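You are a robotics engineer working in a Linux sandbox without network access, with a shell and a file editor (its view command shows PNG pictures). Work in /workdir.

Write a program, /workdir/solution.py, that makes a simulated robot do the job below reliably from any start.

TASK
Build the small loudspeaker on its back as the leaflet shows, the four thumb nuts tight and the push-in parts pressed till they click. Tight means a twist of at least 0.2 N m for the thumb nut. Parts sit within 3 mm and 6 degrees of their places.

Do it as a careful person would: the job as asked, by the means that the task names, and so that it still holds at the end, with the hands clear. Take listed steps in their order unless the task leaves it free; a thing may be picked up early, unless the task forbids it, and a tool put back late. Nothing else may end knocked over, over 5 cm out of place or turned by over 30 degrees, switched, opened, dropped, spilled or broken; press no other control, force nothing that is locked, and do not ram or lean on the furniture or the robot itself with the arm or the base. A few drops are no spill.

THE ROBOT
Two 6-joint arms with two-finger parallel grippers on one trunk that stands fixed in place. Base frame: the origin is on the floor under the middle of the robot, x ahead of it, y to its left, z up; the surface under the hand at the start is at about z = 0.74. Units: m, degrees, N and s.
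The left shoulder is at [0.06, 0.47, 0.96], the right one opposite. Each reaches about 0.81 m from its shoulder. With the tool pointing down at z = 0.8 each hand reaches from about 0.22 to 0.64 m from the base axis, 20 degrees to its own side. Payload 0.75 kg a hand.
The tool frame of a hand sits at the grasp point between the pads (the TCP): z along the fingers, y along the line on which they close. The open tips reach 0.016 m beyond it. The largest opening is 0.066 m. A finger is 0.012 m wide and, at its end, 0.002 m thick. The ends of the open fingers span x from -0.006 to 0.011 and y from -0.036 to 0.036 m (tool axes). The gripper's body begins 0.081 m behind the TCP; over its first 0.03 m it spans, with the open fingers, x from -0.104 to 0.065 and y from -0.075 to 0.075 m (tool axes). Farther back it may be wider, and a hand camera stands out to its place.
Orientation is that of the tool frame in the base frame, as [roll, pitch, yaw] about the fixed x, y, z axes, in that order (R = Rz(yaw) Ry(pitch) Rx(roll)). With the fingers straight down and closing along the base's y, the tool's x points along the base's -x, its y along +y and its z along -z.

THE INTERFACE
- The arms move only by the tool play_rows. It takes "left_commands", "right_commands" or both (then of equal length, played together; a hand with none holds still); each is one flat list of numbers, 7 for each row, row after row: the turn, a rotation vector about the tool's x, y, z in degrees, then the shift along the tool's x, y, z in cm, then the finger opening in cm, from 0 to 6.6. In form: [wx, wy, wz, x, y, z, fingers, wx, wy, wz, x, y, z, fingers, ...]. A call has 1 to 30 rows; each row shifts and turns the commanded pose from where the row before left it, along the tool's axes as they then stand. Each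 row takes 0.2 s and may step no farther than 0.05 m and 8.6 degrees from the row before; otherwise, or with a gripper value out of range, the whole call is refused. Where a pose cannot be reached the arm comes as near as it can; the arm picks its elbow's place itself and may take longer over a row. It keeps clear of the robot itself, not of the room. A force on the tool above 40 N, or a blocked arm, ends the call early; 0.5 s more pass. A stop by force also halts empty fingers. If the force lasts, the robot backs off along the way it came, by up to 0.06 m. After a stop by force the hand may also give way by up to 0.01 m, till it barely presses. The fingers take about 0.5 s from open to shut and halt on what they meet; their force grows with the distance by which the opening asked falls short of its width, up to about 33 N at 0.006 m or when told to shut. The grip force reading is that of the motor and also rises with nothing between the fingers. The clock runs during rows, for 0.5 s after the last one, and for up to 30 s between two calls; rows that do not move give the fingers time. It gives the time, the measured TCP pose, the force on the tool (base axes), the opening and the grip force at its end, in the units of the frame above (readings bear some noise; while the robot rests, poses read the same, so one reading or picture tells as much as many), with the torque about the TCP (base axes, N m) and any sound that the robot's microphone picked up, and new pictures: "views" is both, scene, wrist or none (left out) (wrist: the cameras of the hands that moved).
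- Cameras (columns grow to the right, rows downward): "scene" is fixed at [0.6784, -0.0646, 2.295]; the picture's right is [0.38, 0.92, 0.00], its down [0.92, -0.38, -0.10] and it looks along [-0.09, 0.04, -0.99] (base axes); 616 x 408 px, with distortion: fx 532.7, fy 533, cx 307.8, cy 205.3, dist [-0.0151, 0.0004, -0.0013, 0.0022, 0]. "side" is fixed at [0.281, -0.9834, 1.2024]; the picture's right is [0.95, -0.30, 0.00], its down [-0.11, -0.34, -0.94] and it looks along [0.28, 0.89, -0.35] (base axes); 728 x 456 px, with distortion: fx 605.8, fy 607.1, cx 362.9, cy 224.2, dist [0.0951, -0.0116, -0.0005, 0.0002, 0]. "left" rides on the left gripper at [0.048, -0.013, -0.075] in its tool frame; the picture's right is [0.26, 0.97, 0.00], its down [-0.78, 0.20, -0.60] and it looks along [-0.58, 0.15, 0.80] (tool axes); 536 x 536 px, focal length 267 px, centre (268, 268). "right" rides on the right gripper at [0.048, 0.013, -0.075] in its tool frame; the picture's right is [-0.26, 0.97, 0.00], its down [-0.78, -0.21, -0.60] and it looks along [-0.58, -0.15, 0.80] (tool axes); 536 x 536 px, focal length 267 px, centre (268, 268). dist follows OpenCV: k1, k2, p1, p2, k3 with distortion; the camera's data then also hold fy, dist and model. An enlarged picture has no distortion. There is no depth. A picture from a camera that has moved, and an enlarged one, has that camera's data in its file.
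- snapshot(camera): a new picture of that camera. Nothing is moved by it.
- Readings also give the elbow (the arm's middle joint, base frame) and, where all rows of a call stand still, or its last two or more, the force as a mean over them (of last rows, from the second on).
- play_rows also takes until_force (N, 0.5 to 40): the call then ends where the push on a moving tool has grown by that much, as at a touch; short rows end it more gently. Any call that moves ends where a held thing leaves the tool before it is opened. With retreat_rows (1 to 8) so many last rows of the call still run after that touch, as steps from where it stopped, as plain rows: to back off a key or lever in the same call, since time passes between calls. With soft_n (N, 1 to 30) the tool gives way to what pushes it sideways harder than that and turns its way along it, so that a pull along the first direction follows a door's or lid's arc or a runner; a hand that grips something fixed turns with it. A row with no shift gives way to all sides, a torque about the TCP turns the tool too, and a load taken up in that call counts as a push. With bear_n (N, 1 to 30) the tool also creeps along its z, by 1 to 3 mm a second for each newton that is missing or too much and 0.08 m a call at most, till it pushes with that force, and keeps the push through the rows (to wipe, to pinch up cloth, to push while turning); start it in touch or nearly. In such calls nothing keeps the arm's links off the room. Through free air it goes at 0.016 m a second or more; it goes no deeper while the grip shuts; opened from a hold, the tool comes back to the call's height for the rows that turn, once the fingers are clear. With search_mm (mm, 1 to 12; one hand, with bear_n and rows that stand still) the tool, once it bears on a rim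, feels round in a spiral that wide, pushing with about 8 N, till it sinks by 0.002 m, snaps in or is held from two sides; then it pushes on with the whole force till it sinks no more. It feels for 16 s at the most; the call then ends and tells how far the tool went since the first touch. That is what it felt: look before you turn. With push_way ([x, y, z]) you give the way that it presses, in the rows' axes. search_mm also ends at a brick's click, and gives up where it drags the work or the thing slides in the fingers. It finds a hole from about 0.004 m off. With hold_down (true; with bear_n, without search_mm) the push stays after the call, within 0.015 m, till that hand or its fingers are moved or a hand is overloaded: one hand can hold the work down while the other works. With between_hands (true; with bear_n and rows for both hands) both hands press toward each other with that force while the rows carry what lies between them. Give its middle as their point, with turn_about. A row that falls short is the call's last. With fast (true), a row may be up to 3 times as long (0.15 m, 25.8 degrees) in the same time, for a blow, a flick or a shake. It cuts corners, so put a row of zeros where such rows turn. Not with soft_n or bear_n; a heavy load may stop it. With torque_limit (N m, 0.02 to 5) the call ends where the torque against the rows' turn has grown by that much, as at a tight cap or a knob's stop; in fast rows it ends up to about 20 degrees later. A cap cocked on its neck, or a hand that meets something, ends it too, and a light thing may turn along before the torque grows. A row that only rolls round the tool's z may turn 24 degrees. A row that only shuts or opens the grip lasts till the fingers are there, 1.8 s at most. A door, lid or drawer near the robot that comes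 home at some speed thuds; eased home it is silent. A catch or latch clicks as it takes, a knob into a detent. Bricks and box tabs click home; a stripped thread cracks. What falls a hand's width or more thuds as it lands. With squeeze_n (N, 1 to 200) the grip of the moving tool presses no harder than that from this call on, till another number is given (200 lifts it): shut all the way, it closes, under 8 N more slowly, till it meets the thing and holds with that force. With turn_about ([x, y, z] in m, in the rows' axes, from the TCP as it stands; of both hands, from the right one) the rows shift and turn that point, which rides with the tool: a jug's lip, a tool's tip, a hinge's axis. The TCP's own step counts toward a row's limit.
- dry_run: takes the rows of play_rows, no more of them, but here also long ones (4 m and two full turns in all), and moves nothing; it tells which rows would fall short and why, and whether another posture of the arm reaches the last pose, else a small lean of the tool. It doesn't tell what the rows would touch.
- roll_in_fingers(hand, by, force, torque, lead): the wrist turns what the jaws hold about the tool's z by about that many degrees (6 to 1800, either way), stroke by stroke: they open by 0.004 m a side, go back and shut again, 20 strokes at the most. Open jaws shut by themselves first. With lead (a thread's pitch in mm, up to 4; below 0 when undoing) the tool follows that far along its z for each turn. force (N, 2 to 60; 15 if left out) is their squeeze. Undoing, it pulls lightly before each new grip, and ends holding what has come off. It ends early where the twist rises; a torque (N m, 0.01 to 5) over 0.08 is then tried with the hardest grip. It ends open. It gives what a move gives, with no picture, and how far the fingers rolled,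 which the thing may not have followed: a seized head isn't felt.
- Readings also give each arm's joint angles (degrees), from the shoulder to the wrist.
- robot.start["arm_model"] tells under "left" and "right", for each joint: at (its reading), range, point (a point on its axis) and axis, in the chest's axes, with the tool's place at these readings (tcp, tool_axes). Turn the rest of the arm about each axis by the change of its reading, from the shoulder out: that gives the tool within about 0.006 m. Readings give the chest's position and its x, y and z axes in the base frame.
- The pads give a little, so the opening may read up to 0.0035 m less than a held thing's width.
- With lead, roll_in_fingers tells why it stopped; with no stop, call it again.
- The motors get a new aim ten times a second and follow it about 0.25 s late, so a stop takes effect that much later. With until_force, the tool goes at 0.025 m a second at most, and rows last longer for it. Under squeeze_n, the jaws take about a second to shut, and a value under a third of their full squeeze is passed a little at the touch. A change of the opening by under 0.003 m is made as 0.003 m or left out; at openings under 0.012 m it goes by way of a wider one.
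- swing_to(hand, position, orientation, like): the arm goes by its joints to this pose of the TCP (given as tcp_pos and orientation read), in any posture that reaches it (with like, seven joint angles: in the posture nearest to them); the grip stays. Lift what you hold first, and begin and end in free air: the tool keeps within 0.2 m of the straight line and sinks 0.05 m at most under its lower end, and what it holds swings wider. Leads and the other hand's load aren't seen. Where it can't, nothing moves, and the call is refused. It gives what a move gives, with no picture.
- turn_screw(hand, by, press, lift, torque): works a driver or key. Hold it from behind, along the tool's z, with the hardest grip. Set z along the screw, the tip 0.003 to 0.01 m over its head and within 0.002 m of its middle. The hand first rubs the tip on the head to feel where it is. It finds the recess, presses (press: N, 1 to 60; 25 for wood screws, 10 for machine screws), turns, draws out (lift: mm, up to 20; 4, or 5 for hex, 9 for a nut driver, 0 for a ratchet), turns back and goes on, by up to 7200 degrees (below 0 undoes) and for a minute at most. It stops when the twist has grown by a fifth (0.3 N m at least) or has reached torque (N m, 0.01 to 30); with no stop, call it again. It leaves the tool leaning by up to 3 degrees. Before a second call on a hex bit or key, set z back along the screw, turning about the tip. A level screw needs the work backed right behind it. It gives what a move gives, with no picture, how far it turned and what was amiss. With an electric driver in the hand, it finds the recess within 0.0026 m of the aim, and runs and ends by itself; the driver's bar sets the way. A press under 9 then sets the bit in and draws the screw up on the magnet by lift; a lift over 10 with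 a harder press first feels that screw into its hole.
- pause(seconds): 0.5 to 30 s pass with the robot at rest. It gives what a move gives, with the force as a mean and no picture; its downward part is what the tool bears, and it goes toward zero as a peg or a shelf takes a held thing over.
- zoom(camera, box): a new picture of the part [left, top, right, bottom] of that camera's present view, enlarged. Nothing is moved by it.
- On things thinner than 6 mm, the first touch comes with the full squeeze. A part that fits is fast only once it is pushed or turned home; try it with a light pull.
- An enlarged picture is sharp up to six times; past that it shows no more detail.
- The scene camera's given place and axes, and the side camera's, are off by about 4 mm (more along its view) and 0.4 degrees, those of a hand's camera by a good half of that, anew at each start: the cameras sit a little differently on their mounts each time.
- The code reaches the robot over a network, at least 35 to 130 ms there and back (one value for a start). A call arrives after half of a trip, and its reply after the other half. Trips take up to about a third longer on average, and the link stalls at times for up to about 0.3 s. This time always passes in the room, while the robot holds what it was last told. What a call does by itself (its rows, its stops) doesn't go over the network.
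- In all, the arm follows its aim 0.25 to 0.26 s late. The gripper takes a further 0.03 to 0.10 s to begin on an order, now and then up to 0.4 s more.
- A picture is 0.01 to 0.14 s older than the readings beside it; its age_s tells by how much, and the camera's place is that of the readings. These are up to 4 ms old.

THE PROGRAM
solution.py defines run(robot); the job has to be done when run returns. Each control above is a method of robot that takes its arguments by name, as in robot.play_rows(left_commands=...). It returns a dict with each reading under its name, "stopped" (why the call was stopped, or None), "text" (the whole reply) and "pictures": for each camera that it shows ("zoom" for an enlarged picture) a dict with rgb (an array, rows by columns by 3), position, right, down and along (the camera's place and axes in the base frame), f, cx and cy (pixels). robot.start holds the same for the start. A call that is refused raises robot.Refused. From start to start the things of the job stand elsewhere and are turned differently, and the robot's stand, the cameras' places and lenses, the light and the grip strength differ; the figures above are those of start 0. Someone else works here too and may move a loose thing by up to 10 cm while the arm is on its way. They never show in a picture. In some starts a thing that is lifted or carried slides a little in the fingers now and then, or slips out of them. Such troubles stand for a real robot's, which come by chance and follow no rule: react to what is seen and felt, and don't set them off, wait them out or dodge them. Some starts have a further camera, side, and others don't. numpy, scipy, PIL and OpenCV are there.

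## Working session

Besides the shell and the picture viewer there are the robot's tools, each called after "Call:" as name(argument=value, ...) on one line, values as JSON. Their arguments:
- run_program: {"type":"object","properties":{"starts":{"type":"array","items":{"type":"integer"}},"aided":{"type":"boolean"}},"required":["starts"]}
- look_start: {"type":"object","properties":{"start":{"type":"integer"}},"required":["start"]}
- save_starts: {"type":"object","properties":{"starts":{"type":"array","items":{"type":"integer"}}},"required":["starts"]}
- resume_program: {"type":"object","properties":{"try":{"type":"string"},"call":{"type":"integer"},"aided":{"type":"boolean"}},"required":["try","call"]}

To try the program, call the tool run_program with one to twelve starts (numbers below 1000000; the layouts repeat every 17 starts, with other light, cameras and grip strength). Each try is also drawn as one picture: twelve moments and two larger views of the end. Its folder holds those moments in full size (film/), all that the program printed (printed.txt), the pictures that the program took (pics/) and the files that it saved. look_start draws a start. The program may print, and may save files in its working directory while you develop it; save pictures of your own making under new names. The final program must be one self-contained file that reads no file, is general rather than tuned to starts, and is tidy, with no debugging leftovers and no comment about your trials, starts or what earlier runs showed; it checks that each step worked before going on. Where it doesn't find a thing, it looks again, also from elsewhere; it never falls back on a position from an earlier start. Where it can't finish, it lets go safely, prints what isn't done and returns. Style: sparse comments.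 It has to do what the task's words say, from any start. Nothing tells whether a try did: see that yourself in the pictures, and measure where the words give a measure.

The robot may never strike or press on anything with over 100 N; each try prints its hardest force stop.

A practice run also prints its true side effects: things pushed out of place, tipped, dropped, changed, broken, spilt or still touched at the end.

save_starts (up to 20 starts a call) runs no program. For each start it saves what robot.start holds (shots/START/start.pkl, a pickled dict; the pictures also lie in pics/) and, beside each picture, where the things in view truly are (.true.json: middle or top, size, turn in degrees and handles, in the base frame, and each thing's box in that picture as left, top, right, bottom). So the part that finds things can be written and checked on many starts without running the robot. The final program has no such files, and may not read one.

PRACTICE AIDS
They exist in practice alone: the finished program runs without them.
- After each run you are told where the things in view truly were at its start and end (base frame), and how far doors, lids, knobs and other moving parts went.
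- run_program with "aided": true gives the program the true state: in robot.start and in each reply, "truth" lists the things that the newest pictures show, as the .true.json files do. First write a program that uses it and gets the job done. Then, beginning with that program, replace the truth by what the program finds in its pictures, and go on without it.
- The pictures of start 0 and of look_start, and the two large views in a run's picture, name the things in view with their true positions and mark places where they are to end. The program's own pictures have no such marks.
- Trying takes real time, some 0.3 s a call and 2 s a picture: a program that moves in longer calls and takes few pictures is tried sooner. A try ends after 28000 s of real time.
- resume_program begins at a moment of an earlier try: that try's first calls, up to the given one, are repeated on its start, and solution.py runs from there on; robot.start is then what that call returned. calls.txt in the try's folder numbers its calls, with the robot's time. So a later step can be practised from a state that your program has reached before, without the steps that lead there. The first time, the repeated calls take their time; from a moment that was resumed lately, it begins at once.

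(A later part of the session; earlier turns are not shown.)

```bash
cd /workdir && cat src/h_survey.py
```

```text
# ---------------------------------------------------------------- finding the parts

AREA = np.array([[0.17, -0.76], [0.95, 0.72]])
# Largest first: how many there are of each part, and by which angles it may lie tipped.
STOCK = {"baffle": (1, [0]), "woofer": (1, [0]), "board": (1, [0]), "vent": (2, [85, 0]), "tweeter": (1, [0]),
         "block": (2, [0]), "nut": (4, [0]), "knob": (1, [0])}
LEAST_WORTH = {"block": 1.12, "vent": 1.1, "nut": 0.85}
GLARES, SHADES = (0, (90, 110, 70), (100, 145, 190)), (0, (-85, -60, 0))


def flattened(tiles, eye, area):
    """Views from one place, joined into one that looks straight down, 1 mm to a pixel."""
    size = np.round((area[1] - area[0])[::-1] / MM).astype(int)
    centre = (area[1] - eye[:2])[::-1] / MM
    view = View({"rgb": np.zeros((*size[::-1], 3)), "f": (eye[2] - TABLE) / MM, "cx": centre[0], "cy": centre[1]},
                pose(eye, np.array([-EY, -EX, -EZ]).T))
    ground = view.on_plane(np.indices(size).T.reshape(-1, 2), TABLE)
    total, weight = np.zeros_like(view.rgb), np.full(view.rgb.shape[:2], 1e-6, np.float32)
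    for tile in tiles:
        at = np.float32(tile.project(ground)[0]).reshape(*weight.shape, 2)
        share = np.clip(np.minimum(at, tile.size - 1 - at).min(2), 0, 12)
        total += cv2.remap(tile.rgb, at, None, cv2.INTER_LINEAR) * share[..., None]
        weight += share
    view.rgb = total / weight[..., None]
    return view


def overhead_view(robot, correction):
    """The whole table, from enlarged pictures of the scene camera."""
    whole = View(robot.start["pictures"]["scene"])
    eye = whole.camera[:3, 3] + correction[:3]
    ground = np.array([(x, y, TABLE) for x in np.linspace(*AREA[:, 0], 60) for y in np.linspace(*AREA[:, 1], 110)])
    uv = whole.project(ground)[0]
    low, high = np.maximum(uv.min(0) - 4, 0).astype(int), np.minimum(uv.max(0) + 4, whole.size).astype(int)
    magnify = norm(eye - ground.mean(0)) / whole.f / (1.15 * MM)
    cuts = [np.linspace(a, b, int(np.ceil((b - a) * magnify / n)) + 1) for a, b, n in zip(low, high, whole.size)]
    tiles = []
    for (left, right), (top, bottom) in itertools.product(*(zip(c, c[1:]) for c in cuts)):
        if ((uv > (left, top)) & (uv < (right, bottom))).all(1).mean() > 0.002:
            box = np.clip([left - 4, top - 4, right + 4, bottom + 4], 0, np.tile(whole.size, 2)).astype(int)
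            picture = robot.zoom(camera="scene", box=box.tolist())["pictures"]["zoom"]
            tiles.append(View(picture, nudged(camera_pose(picture), correction)))
    return flattened(tiles, eye, AREA)


def resting(kind, tilt, height=0.0):
    """The pose of a part that rests with its middle above the origin, tipped by this angle."""
    T = pose(R=turn(EY * tilt * DEG))
    X = apply(T, CLOUDS[kind])
    return shifted(T, np.r_[-(X.min(0) + X.max(0))[:2] / 2, TABLE + height - X[:, 2].min()])


def settled(T, supports):
    """The baffle's pose where it comes down flat or leaning on the table and on these points."""
    flat = flat_pose(*T[:2, 3], TABLE, bearing(T[:3, 0]))
    half, X = CLOUDS["baffle"][:, :2].max(0), apply(inv(flat), supports)
    X = np.vstack([X[(np.abs(X[:, :2]) < half).all(1)], np.c_[CORNERS * half, np.zeros(4)]])
    a, b, c = linprog(EZ, -np.c_[X[:, :2], np.ones(len(X))], -X[:, 2], bounds=(None, None)).x
    return flat @ pose(EZ * c, turn_onto(EZ, np.array([-a, -b, 1])))


def tones(ratio):
    """Lightness and two hues of colours that are given as multiples of the table's."""
    mix = np.float32([[0.33, 0.33, 0.33], [2.2, -2.2, 0], [0.7, 0.7, -1.4]])
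    return np.log(np.clip(ratio, 0.12, None), dtype=np.float32) @ mix.T


class Survey:
    """Finds parts in a flattened view by matching their likenesses, then their edges."""

    def __init__(self, view):
        self.view = view
        small = np.log(view.rgb[::4, ::4] + 4)
        middle = small[small.shape[0] // 4:, small.shape[1] // 8:-small.shape[1] // 8]
        middle = middle[middle[..., 0] > middle[..., 2] + 0.25]
        wood = np.median(middle - middle.mean(1, keepdims=True), axis=0)
        woody = np.linalg.norm(small - small.mean(2, keepdims=True) - wood, axis=2) < 0.16
        woody = np.float32(woody & (small.mean(2) > np.median(middle.mean(1)) - 0.5))[..., None]
        weighted = np.dstack([small * woody, woody])
        ground = cv2.GaussianBlur(weighted, (0, 0), 7) + 0.02 * cv2.GaussianBlur(weighted, (0, 0), 35)
        ground = cv2.resize(np.exp(ground[..., :3] / (ground[..., 3:] + 1e-9)), tuple(view.size))
        self.tones = tones((view.rgb + 4) / ground)
        self.woody = cv2.resize(woody, tuple(view.size))
        self.maps = {cell: cv2.blur(self.tones, (cell, cell))[::cell, ::cell].copy() for cell in (1, 2, 4)}
        self.explained = np.zeros(view.rgb.shape[:2], np.uint8)

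    def pixels(self, kind, T):
        return outline_of(self.view.project(apply(T, CLOUDS[kind]))[0])

    def match(self, kind, T, reach, count=1):
        """Slides a part's likeness by up to reach (rows, columns); gives the best (score, pose) pairs."""
        uv = self.pixels(kind, T)
        cell = 4 if np.ptp(uv, axis=0).max() > 200 else 2 if kind not in ("nut", "knob") else 1
        low, high = ((uv.min(0) - 6) // cell).astype(int), ((uv.max(0) + 6) // cell).astype(int) + 2
        grid = np.indices(high - low).T
        colour = self.view.render((grid + low).reshape(-1, 2) * cell, [(SHAPES[kind], T)])[1]
        margin = np.array(reach[::-1]) // cell
        frame = np.float32([[1, 0, margin[0] - low[0]], [0, 1, margin[1] - low[1]]])
        patch = cv2.warpAffine(self.maps[cell], frame, tuple(high - low + 2 * margin), flags=cv2.INTER_NEAREST)
        power = cv2.matchTemplate(patch ** 2, np.ones((*grid.shape[:2], 3), np.float32), cv2.TM_CCORR)
        brass, score = np.linalg.norm(colour - BRASS, axis=1, keepdims=True) < 20, 0
        for glare in (0,) if kind != "nut" else GLARES if abs(T[2, 2]) > 0.9 else SHADES:
            likeness = cv2.GaussianBlur(tones((colour + brass * glare) / WOOD).reshape(*grid.shape[:2], 3), (0, 0), 0.6)
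            own = (likeness ** 2).sum()
            cross = cv2.matchTemplate(patch, likeness, cv2.TM_CCORR)
            score = np.maximum(score, cross / np.sqrt((power + 0.1 * own) * own / 1.1))
        nearness = (self.view.camera[2, 3] - apply(T, CLOUDS[kind].mean(0))[2]) / self.view.f
        found = []
        for _ in range(count):
            _, best, _, at = cv2.minMaxLoc(score)
            du, dv = (at - margin) * cell * nearness
            found.append((best, shifted(T, (-dv, -du, 0))))
            cv2.circle(score, at, int(max(high - low) * 0.5), 0, -1)
        return found

    def plausible(self, kind, T):
        """Whether a part would lie here on bare table, clear of what has been found already."""
        body, ring = np.zeros((2, *self.explained.shape), np.uint8)
        corners = np.int32(self.pixels(kind, T))
        cv2.polylines(ring, [corners], True, 1, 50)
        cv2.fillConvexPoly(body, corners, 1)
        ring = (ring > body) & (self.explained == 0)
        return body.any() and ring.any() and self.explained[body > 0].mean() < 0.45 and self.woody[ring].mean() > 0.45

    def candidates(self, kind, rest, count):
        span = 0 if abs(rest[2, 2]) > 0.99 and not SHAPES[kind].boxes else 180 if kind == "block" else 360
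        step = 10 if kind in ("cabinet", "baffle") else 20
        (width, height), found, tried, places = self.view.size, [], [], []
        strips = self.view.on_plane([(width * k / 6, height / 2) for k in (1, 3, 5)], TABLE)
        for (x, y, _), yaw in itertools.product(strips, range(0, span + (not span), step)):
            T = flat_pose(x, y, 0, yaw * DEG) @ rest
            found += self.match(kind, T, (height // 2 - 24, width // 6 + 12), 2 * count + (2 if span else 8))
        for score, T in sorted(found, key=lambda f: -f[0]):
            place = T @ inv(rest)
            if score > 0.3 and len(places) < 2 * count + 2 and all(norm(place[:3, 3] - p) > 0.025 for p in tried):
                tried.append(place[:3, 3])
                if self.plausible(kind, T):
                    places.append(place)
        return [self.refine(kind, place, rest, span) for place in places]

    def refine(self, kind, place, rest, span):
        """The best pose near a place, with its worth; a part's two ends are told apart here."""
        results = []
        for flip in (0, 180) if span == 360 else (0,):
            score, T = max((self.match(kind, place @ flat_pose(0, 0, 0, (flip + a) * DEG) @ rest, (16, 16))[0]
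                            for a in ((-10, -5, 0, 5, 10) if span else (0,))), key=lambda f: f[0])
            cov = spread(4, 4, 4, 3, 3, 3) if kind == "baffle" else spread(3, 3, 0.3, 0.2, 0.2, 4)
            fit = self.view.fit(SHAPES[kind], T, cov, reach=8 if SHAPES[kind].boxes else 4)
            results.append((score + 0.5 * fit.quality, fit.pose))
        log("cand", kind, results[0][1][:2, 3], [np.round(r[0], 2) for r in results])  #D
        return max(results, key=lambda r: r[0])

    def explain(self, part):
        """Takes a known part out of the picture, so that it does not disturb the search for its neighbours."""
        corners = self.pixels(part.kind, part.pose)
        cv2.fillConvexPoly(self.explained, np.int32(corners), 1)
        for cell, image in self.maps.items():
            cv2.fillConvexPoly(image, np.int32(np.round(corners / cell)), 0)

    def find(self, kind, count, tilts, height=0.0):
        found = [pair for tilt in tilts for pair in self.candidates(kind, resting(kind, tilt, height), count)]
        parts = []
        for worth, T in sorted(found, key=lambda f: -f[0]):
            if worth > LEAST_WORTH.get(kind, 1.0) and len(parts) < count and self.plausible(kind, T):
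                parts.append(Part(kind, T))
                self.explain(parts[-1])
                log("found", kind, T[:3, 3], T[:3, 2], round(worth, 2))  #D
        return parts

    def find_leaning(self, lost, parts):
        """Finds the baffle near where it fell, among the parts that lay there before."""
        supports = np.vstack([apply(p.pose, p.cloud) for p in parts if p.kind != "baffle"])
        steps, guesses = np.linspace(-0.1, 0.1, 6), []
        for x, y, yaw in itertools.product(steps, steps, range(-30, 31, 10)):
            guesses += self.match("baffle", settled(lost.pose @ flat_pose(x, y, 0, yaw * DEG), supports), (24, 24))
        others = [(p.shape, p.pose) for p in parts if p.kind == "cabinet"]
        fit = max((self.view.fit(lost.shape, T, spread(8, 8, 10, 7, 7, 5), others, reach=16)
                   for _, T in sorted(guesses, key=lambda g: -g[0])[:10]), key=lambda f: f.quality)
        log("LEANING", fit.quality, fit.pose[:3, 3], fit.pose[:3, 2])  #D
        return [Part("baffle", fit.pose)] * (fit.quality > 0.55)

    def find_fallen(self, kind, places, parts, seat):
        """Finds a part that has come down on other things near these places, but not at this seat."""
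        view, bodies, seen = self.view, [(p.shape, p.pose) for p in parts], cv2.blur(self.tones, (2, 2))[::2, ::2]
        grid, size = np.indices(seen.shape[1::-1]).T * 2, CLOUDS[kind][:, 0].max() / MM
        near = (np.linalg.norm(grid[:, :, None] - view.project(np.array(places))[0], axis=3) < 170).any(2)
        depth, colour, _ = view.render(grid[near], bodies)
        gain, height = np.zeros(near.shape, np.float32), np.full(near.shape, TABLE)
        height[near] = np.where(depth > 0, np.maximum(view.camera[2, 3] - depth, TABLE), TABLE)
        known, own = (np.linalg.norm(seen[near] - tones(np.divide(c, WOOD)), axis=1) for c in (colour, TINT[kind]))
        gain[near] = np.clip(known - 1.2 * own, 0, 0.6) * (depth > 0) * (colour.max(1) > max(BLACK))
        for part in (p for p in parts if p.kind in (kind, "nut")):
            cv2.circle(gain, np.int32(view.project(part.middle)[0] / 2), int(part.cloud[:, 0].max() / MM * 0.65), 0, -1)
        self.gain = gain  #D
        gain, found = cv2.GaussianBlur(gain, (0, 0), size / 4), []
        for _ in range(3):
            _, best, _, (u, v) = cv2.minMaxLoc(gain)
            cv2.circle(gain, (u, v), int(size * 0.9), 0, -1)
            under = height[np.linalg.norm(grid - grid[v, u], axis=2) < 0.8 * size]
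            middle = view.on_plane(grid[v, u], np.percentile(under, 70) + CLOUDS[kind][:, 2].mean())[0]
            if best > 0.05 and norm((middle - seat)[:2]) > 0.016:
                fit = view.find_tumbled(kind, middle, bodies)
                log("FALLEN", kind, best, fit.quality, middle, fit.pose[:3, 3], fit.pose[:3, 2])  #D
                part = Part(kind, fit.pose)
                if all(norm((part.middle - p.middle)[:2]) > 1.2 * size * MM for p in parts if p.kind in (kind, "nut")):
                    found.append((fit.quality + best, part))
        return [part for worth, part in sorted(found, key=lambda f: -f[0])[:1] if worth > 0.85]

    def clutter(self):
        """Points on the table that show edges of other things."""
        smooth = cv2.GaussianBlur(self.tones[..., 0], (0, 0), 1.5)
        known = cv2.dilate(self.explained, cv2.getStructuringElement(cv2.MORPH_ELLIPSE, (41, 41)))
        steep = np.hypot(*np.gradient(smooth)) > 0.025
        _, labels, stats, _ = cv2.connectedComponentsWithStats(np.uint8(steep > known))
        edges = (labels > 0) & (stats[labels, cv2.CC_STAT_AREA] > 120)
        return self.view.on_plane(np.argwhere(edges[::2, ::2])[:, ::-1] * 2, TABLE)[:, :2]
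```

```bash
cd /workdir && cat ed.py && wc -l src/*.py && cat src/h_survey.py
```

```text
def sub(f,a,b,n=1):
    s=open(f).read(); assert s.count(a)>=1,(f,a); assert n!=1 or s.count(a)==1,(f,a,s.count(a)); open(f,'w').write(s.replace(a,b))
def between(f,a,b,new):
    s=open(f).read(); i=s.index(a); j=s.index(b,i+1) if b else len(s); open(f,'w').write(s[:i]+new+s[j:])
A,B,C,D,F,G,H,J,Z=['/workdir/src/%s.py'%n for n in('a_geom','b_shape','c_parts','d_view','f_arm','g_plan','h_survey','j_job','z_debug')]
   113 src/a_geom.py
   111 src/b_shape.py
   197 src/c_parts.py
   183 src/d_view.py
    33 src/e_kin.py
   295 src/f_arm.py
   315 src/g_plan.py
   218 src/h_survey.py
   674 src/j_job.py
    76 src/z_debug.py
  2215 total


# ---------------------------------------------------------------- finding the parts

AREA = np.array([[0.17, -0.76], [0.95, 0.72]])
# Largest first: how many there are of each part, and by which angles it may lie tipped.
STOCK = {"baffle": (1, [0]), "woofer": (1, [0]), "board": (1, [0]), "vent": (2, [85, 0]), "tweeter": (1, [0]),
         "block": (2, [0]), "nut": (4, [0]), "knob": (1, [0])}
LEAST_WORTH = {"block": 1.12, "vent": 1.1, "nut": 0.85}
GLARES, SHADES = (0, (90, 110, 70), (100, 145, 190)), (0, (-85, -60, 0))


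def flattened(tiles, eye, area):
    """Views from one place, joined into one that looks straight down, 1 mm to a pixel."""
    size = np.round((area[1] - area[0])[::-1] / MM).astype(int)
    centre = (area[1] - eye[:2])[::-1] / MM
    view = View({"rgb": np.zeros((*size[::-1], 3)), "f": (eye[2] - TABLE) / MM, "cx": centre[0], "cy": centre[1]},
                pose(eye, np.array([-EY, -EX, -EZ]).T))
    ground = view.on_plane(np.indices(size).T.reshape(-1, 2), TABLE)
    total, weight = np.zeros_like(view.rgb), np.full(view.rgb.shape[:2], 1e-6, np.float32)
    for tile in tiles:
        at = np.float32(tile.project(ground)[0]).reshape(*weight.shape, 2)
        share = np.clip(np.minimum(at, tile.size - 1 - at).min(2), 0, 12)
        total += cv2.remap(tile.rgb, at, None, cv2.INTER_LINEAR) * share[..., None]
        weight += share
    view.rgb = total / weight[..., None]
    return view


def overhead_view(robot, correction):
    """The whole table, from enlarged pictures of the scene camera."""
    whole = View(robot.start["pictures"]["scene"])
    eye = whole.camera[:3, 3] + correction[:3]
    ground = np.array([(x, y, TABLE) for x in np.linspace(*AREA[:, 0], 60) for y in np.linspace(*AREA[:, 1], 110)])
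    uv = whole.project(ground)[0]
    low, high = np.maximum(uv.min(0) - 4, 0).astype(int), np.minimum(uv.max(0) + 4, whole.size).astype(int)
    magnify = norm(eye - ground.mean(0)) / whole.f / (1.15 * MM)
    cuts = [np.linspace(a, b, int(np.ceil((b - a) * magnify / n)) + 1) for a, b, n in zip(low, high, whole.size)]
    tiles = []
    for (left, right), (top, bottom) in itertools.product(*(zip(c, c[1:]) for c in cuts)):
        if ((uv > (left, top)) & (uv < (right, bottom))).all(1).mean() > 0.002:
            box = np.clip([left - 4, top - 4, right + 4, bottom + 4], 0, np.tile(whole.size, 2)).astype(int)
            picture = robot.zoom(camera="scene", box=box.tolist())["pictures"]["zoom"]
            tiles.append(View(picture, nudged(camera_pose(picture), correction)))
    return flattened(tiles, eye, AREA)


def resting(kind, tilt, height=0.0):
    """The pose of a part that rests with its middle above the origin, tipped by this angle."""
    T = pose(R=turn(EY * tilt * DEG))
    X = apply(T, CLOUDS[kind])
    return shifted(T, np.r_[-(X.min(0) + X.max(0))[:2] / 2, TABLE + height - X[:, 2].min()])


def settled(T, supports):
    """The baffle's pose where it comes down flat or leaning on the table and on these points."""
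    flat = flat_pose(*T[:2, 3], TABLE, bearing(T[:3, 0]))
    half, X = CLOUDS["baffle"][:, :2].max(0), apply(inv(flat), supports)
    X = np.vstack([X[(np.abs(X[:, :2]) < half).all(1)], np.c_[CORNERS * half, np.zeros(4)]])
    a, b, c = linprog(EZ, -np.c_[X[:, :2], np.ones(len(X))], -X[:, 2], bounds=(None, None)).x
    return flat @ pose(EZ * c, turn_onto(EZ, np.array([-a, -b, 1])))


def tones(ratio):
    """Lightness and two hues of colours that are given as multiples of the table's."""
    mix = np.float32([[0.33, 0.33, 0.33], [2.2, -2.2, 0], [0.7, 0.7, -1.4]])
    return np.log(np.clip(ratio, 0.12, None), dtype=np.float32) @ mix.T


class Survey:
    """Finds parts in a flattened view by matching their likenesses, then their edges."""

    def __init__(self, view):
        self.view = view
        small = np.log(view.rgb[::4, ::4] + 4)
        middle = small[small.shape[0] // 4:, small.shape[1] // 8:-small.shape[1] // 8]
        middle = middle[middle[..., 0] > middle[..., 2] + 0.25]
        wood = np.median(middle - middle.mean(1, keepdims=True), axis=0)
        woody = np.linalg.norm(small - small.mean(2, keepdims=True) - wood, axis=2) < 0.16
        woody = np.float32(woody & (small.mean(2) > np.median(middle.mean(1)) - 0.5))[..., None]
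        weighted = np.dstack([small * woody, woody])
        ground = cv2.GaussianBlur(weighted, (0, 0), 7) + 0.02 * cv2.GaussianBlur(weighted, (0, 0), 35)
        ground = cv2.resize(np.exp(ground[..., :3] / (ground[..., 3:] + 1e-9)), tuple(view.size))
        self.tones = tones((view.rgb + 4) / ground)
        self.woody = cv2.resize(woody, tuple(view.size))
        self.maps = {cell: cv2.blur(self.tones, (cell, cell))[::cell, ::cell].copy() for cell in (1, 2, 4)}
        self.explained = np.zeros(view.rgb.shape[:2], np.uint8)

    def pixels(self, kind, T):
        return outline_of(self.view.project(apply(T, CLOUDS[kind]))[0])

    def match(self, kind, T, reach, count=1):
        """Slides a part's likeness by up to reach (rows, columns); gives the best (score, pose) pairs."""
        uv = self.pixels(kind, T)
        cell = 4 if np.ptp(uv, axis=0).max() > 200 else 2 if kind not in ("nut", "knob") else 1
        low, high = ((uv.min(0) - 6) // cell).astype(int), ((uv.max(0) + 6) // cell).astype(int) + 2
        grid = np.indices(high - low).T
        colour = self.view.render((grid + low).reshape(-1, 2) * cell, [(SHAPES[kind], T)])[1]
        margin = np.array(reach[::-1]) // cell
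        frame = np.float32([[1, 0, margin[0] - low[0]], [0, 1, margin[1] - low[1]]])
        patch = cv2.warpAffine(self.maps[cell], frame, tuple(high - low + 2 * margin), flags=cv2.INTER_NEAREST)
        power = cv2.matchTemplate(patch ** 2, np.ones((*grid.shape[:2], 3), np.float32), cv2.TM_CCORR)
        brass, score = np.linalg.norm(colour - BRASS, axis=1, keepdims=True) < 20, 0
        for glare in (0,) if kind != "nut" else GLARES if abs(T[2, 2]) > 0.9 else SHADES:
            likeness = cv2.GaussianBlur(tones((colour + brass * glare) / WOOD).reshape(*grid.shape[:2], 3), (0, 0), 0.6)
            own = (likeness ** 2).sum()
            cross = cv2.matchTemplate(patch, likeness, cv2.TM_CCORR)
            score = np.maximum(score, cross / np.sqrt((power + 0.1 * own) * own / 1.1))
        nearness = (self.view.camera[2, 3] - apply(T, CLOUDS[kind].mean(0))[2]) / self.view.f
        found = []
        for _ in range(count):
            _, best, _, at = cv2.minMaxLoc(score)
            du, dv = (at - margin) * cell * nearness
            found.append((best, shifted(T, (-dv, -du, 0))))
            cv2.circle(score, at, int(max(high - low) * 0.5), 0, -1)
        return found

    def plausible(self, kind, T):
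        """Whether a part would lie here on bare table, clear of what has been found already."""
        body, ring = np.zeros((2, *self.explained.shape), np.uint8)
        corners = np.int32(self.pixels(kind, T))
        cv2.polylines(ring, [corners], True, 1, 50)
        cv2.fillConvexPoly(body, corners, 1)
        ring = (ring > body) & (self.explained == 0)
        return body.any() and ring.any() and self.explained[body > 0].mean() < 0.45 and self.woody[ring].mean() > 0.45

    def candidates(self, kind, rest, count):
        span = 0 if abs(rest[2, 2]) > 0.99 and not SHAPES[kind].boxes else 180 if kind == "block" else 360
        step = 10 if kind in ("cabinet", "baffle") else 20
        (width, height), found, tried, places = self.view.size, [], [], []
        strips = self.view.on_plane([(width * k / 6, height / 2) for k in (1, 3, 5)], TABLE)
        for (x, y, _), yaw in itertools.product(strips, range(0, span + (not span), step)):
            T = flat_pose(x, y, 0, yaw * DEG) @ rest
            found += self.match(kind, T, (height // 2 - 24, width // 6 + 12), 2 * count + (2 if span else 8))
        for score, T in sorted(found, key=lambda f: -f[0]):
            place = T @ inv(rest)
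            if score > 0.3 and len(places) < 2 * count + 2 and all(norm(place[:3, 3] - p) > 0.025 for p in tried):
                tried.append(place[:3, 3])
                if self.plausible(kind, T):
                    places.append(place)
        return [self.refine(kind, place, rest, span) for place in places]

    def refine(self, kind, place, rest, span):
        """The best pose near a place, with its worth; a part's two ends are told apart here."""
        results = []
        for flip in (0, 180) if span == 360 else (0,):
            score, T = max((self.match(kind, place @ flat_pose(0, 0, 0, (flip + a) * DEG) @ rest, (16, 16))[0]
                            for a in ((-10, -5, 0, 5, 10) if span else (0,))), key=lambda f: f[0])
            cov = spread(4, 4, 4, 3, 3, 3) if kind == "baffle" else spread(3, 3, 0.3, 0.2, 0.2, 4)
            fit = self.view.fit(SHAPES[kind], T, cov, reach=8 if SHAPES[kind].boxes else 4)
            results.append((score + 0.5 * fit.quality, fit.pose))
        log("cand", kind, results[0][1][:2, 3], [np.round(r[0], 2) for r in results])  #D
        return max(results, key=lambda r: r[0])

    def explain(self, part):
        """Takes a known part out of the picture, so that it does not disturb the search for its neighbours."""
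        corners = self.pixels(part.kind, part.pose)
        cv2.fillConvexPoly(self.explained, np.int32(corners), 1)
        for cell, image in self.maps.items():
            cv2.fillConvexPoly(image, np.int32(np.round(corners / cell)), 0)

    def find(self, kind, count, tilts, height=0.0):
        found = [pair for tilt in tilts for pair in self.candidates(kind, resting(kind, tilt, height), count)]
        parts = []
        for worth, T in sorted(found, key=lambda f: -f[0]):
            if worth > LEAST_WORTH.get(kind, 1.0) and len(parts) < count and self.plausible(kind, T):
                parts.append(Part(kind, T))
                self.explain(parts[-1])
                log("found", kind, T[:3, 3], T[:3, 2], round(worth, 2))  #D
        return parts

    def find_leaning(self, lost, parts):
        """Finds the baffle near where it fell, among the parts that lay there before."""
        supports = np.vstack([apply(p.pose, p.cloud) for p in parts if p.kind != "baffle"])
        steps, guesses = np.linspace(-0.1, 0.1, 6), []
        for x, y, yaw in itertools.product(steps, steps, range(-30, 31, 10)):
            guesses += self.match("baffle", settled(lost.pose @ flat_pose(x, y, 0, yaw * DEG), supports), (24, 24))
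        others = [(p.shape, p.pose) for p in parts if p.kind == "cabinet"]
        fit = max((self.view.fit(lost.shape, T, spread(8, 8, 10, 7, 7, 5), others, reach=16)
                   for _, T in sorted(guesses, key=lambda g: -g[0])[:10]), key=lambda f: f.quality)
        log("LEANING", fit.quality, fit.pose[:3, 3], fit.pose[:3, 2])  #D
        return [Part("baffle", fit.pose)] * (fit.quality > 0.55)

    def find_fallen(self, kind, places, parts, seat):
        """Finds a part that has come down on other things near these places, but not at this seat."""
        view, bodies, seen = self.view, [(p.shape, p.pose) for p in parts], cv2.blur(self.tones, (2, 2))[::2, ::2]
        grid, size = np.indices(seen.shape[1::-1]).T * 2, CLOUDS[kind][:, 0].max() / MM
        near = (np.linalg.norm(grid[:, :, None] - view.project(np.array(places))[0], axis=3) < 170).any(2)
        depth, colour, _ = view.render(grid[near], bodies)
        gain, height = np.zeros(near.shape, np.float32), np.full(near.shape, TABLE)
        height[near] = np.where(depth > 0, np.maximum(view.camera[2, 3] - depth, TABLE), TABLE)
        known, own = (np.linalg.norm(seen[near] - tones(np.divide(c, WOOD)), axis=1) for c in (colour, TINT[kind]))
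        gain[near] = np.clip(known - 1.2 * own, 0, 0.6) * (depth > 0) * (colour.max(1) > max(BLACK))
        for part in (p for p in parts if p.kind in (kind, "nut")):
            cv2.circle(gain, np.int32(view.project(part.middle)[0] / 2), int(part.cloud[:, 0].max() / MM * 0.65), 0, -1)
        self.gain = gain  #D
        gain, found = cv2.GaussianBlur(gain, (0, 0), size / 4), []
        for _ in range(3):
            _, best, _, (u, v) = cv2.minMaxLoc(gain)
            cv2.circle(gain, (u, v), int(size * 0.9), 0, -1)
            under = height[np.linalg.norm(grid - grid[v, u], axis=2) < 0.8 * size]
            middle = view.on_plane(grid[v, u], np.percentile(under, 70) + CLOUDS[kind][:, 2].mean())[0]
            if best > 0.05 and norm((middle - seat)[:2]) > 0.016:
                fit = view.find_tumbled(kind, middle, bodies)
                log("FALLEN", kind, best, fit.quality, middle, fit.pose[:3, 3], fit.pose[:3, 2])  #D
                part = Part(kind, fit.pose)
                if all(norm((part.middle - p.middle)[:2]) > 1.2 * size * MM for p in parts if p.kind in (kind, "nut")):
                    found.append((fit.quality + best, part))
        return [part for worth, part in sorted(found, key=lambda f: -f[0])[:1] if worth > 0.85]

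    def clutter(self):
        """Points on the table that show edges of other things."""
        smooth = cv2.GaussianBlur(self.tones[..., 0], (0, 0), 1.5)
        known = cv2.dilate(self.explained, cv2.getStructuringElement(cv2.MORPH_ELLIPSE, (41, 41)))
        steep = np.hypot(*np.gradient(smooth)) > 0.025
        _, labels, stats, _ = cv2.connectedComponentsWithStats(np.uint8(steep > known))
        edges = (labels > 0) & (stats[labels, cv2.CC_STAT_AREA] > 120)
        return self.view.on_plane(np.argwhere(edges[::2, ::2])[:, ::-1] * 2, TABLE)[:, :2]
```

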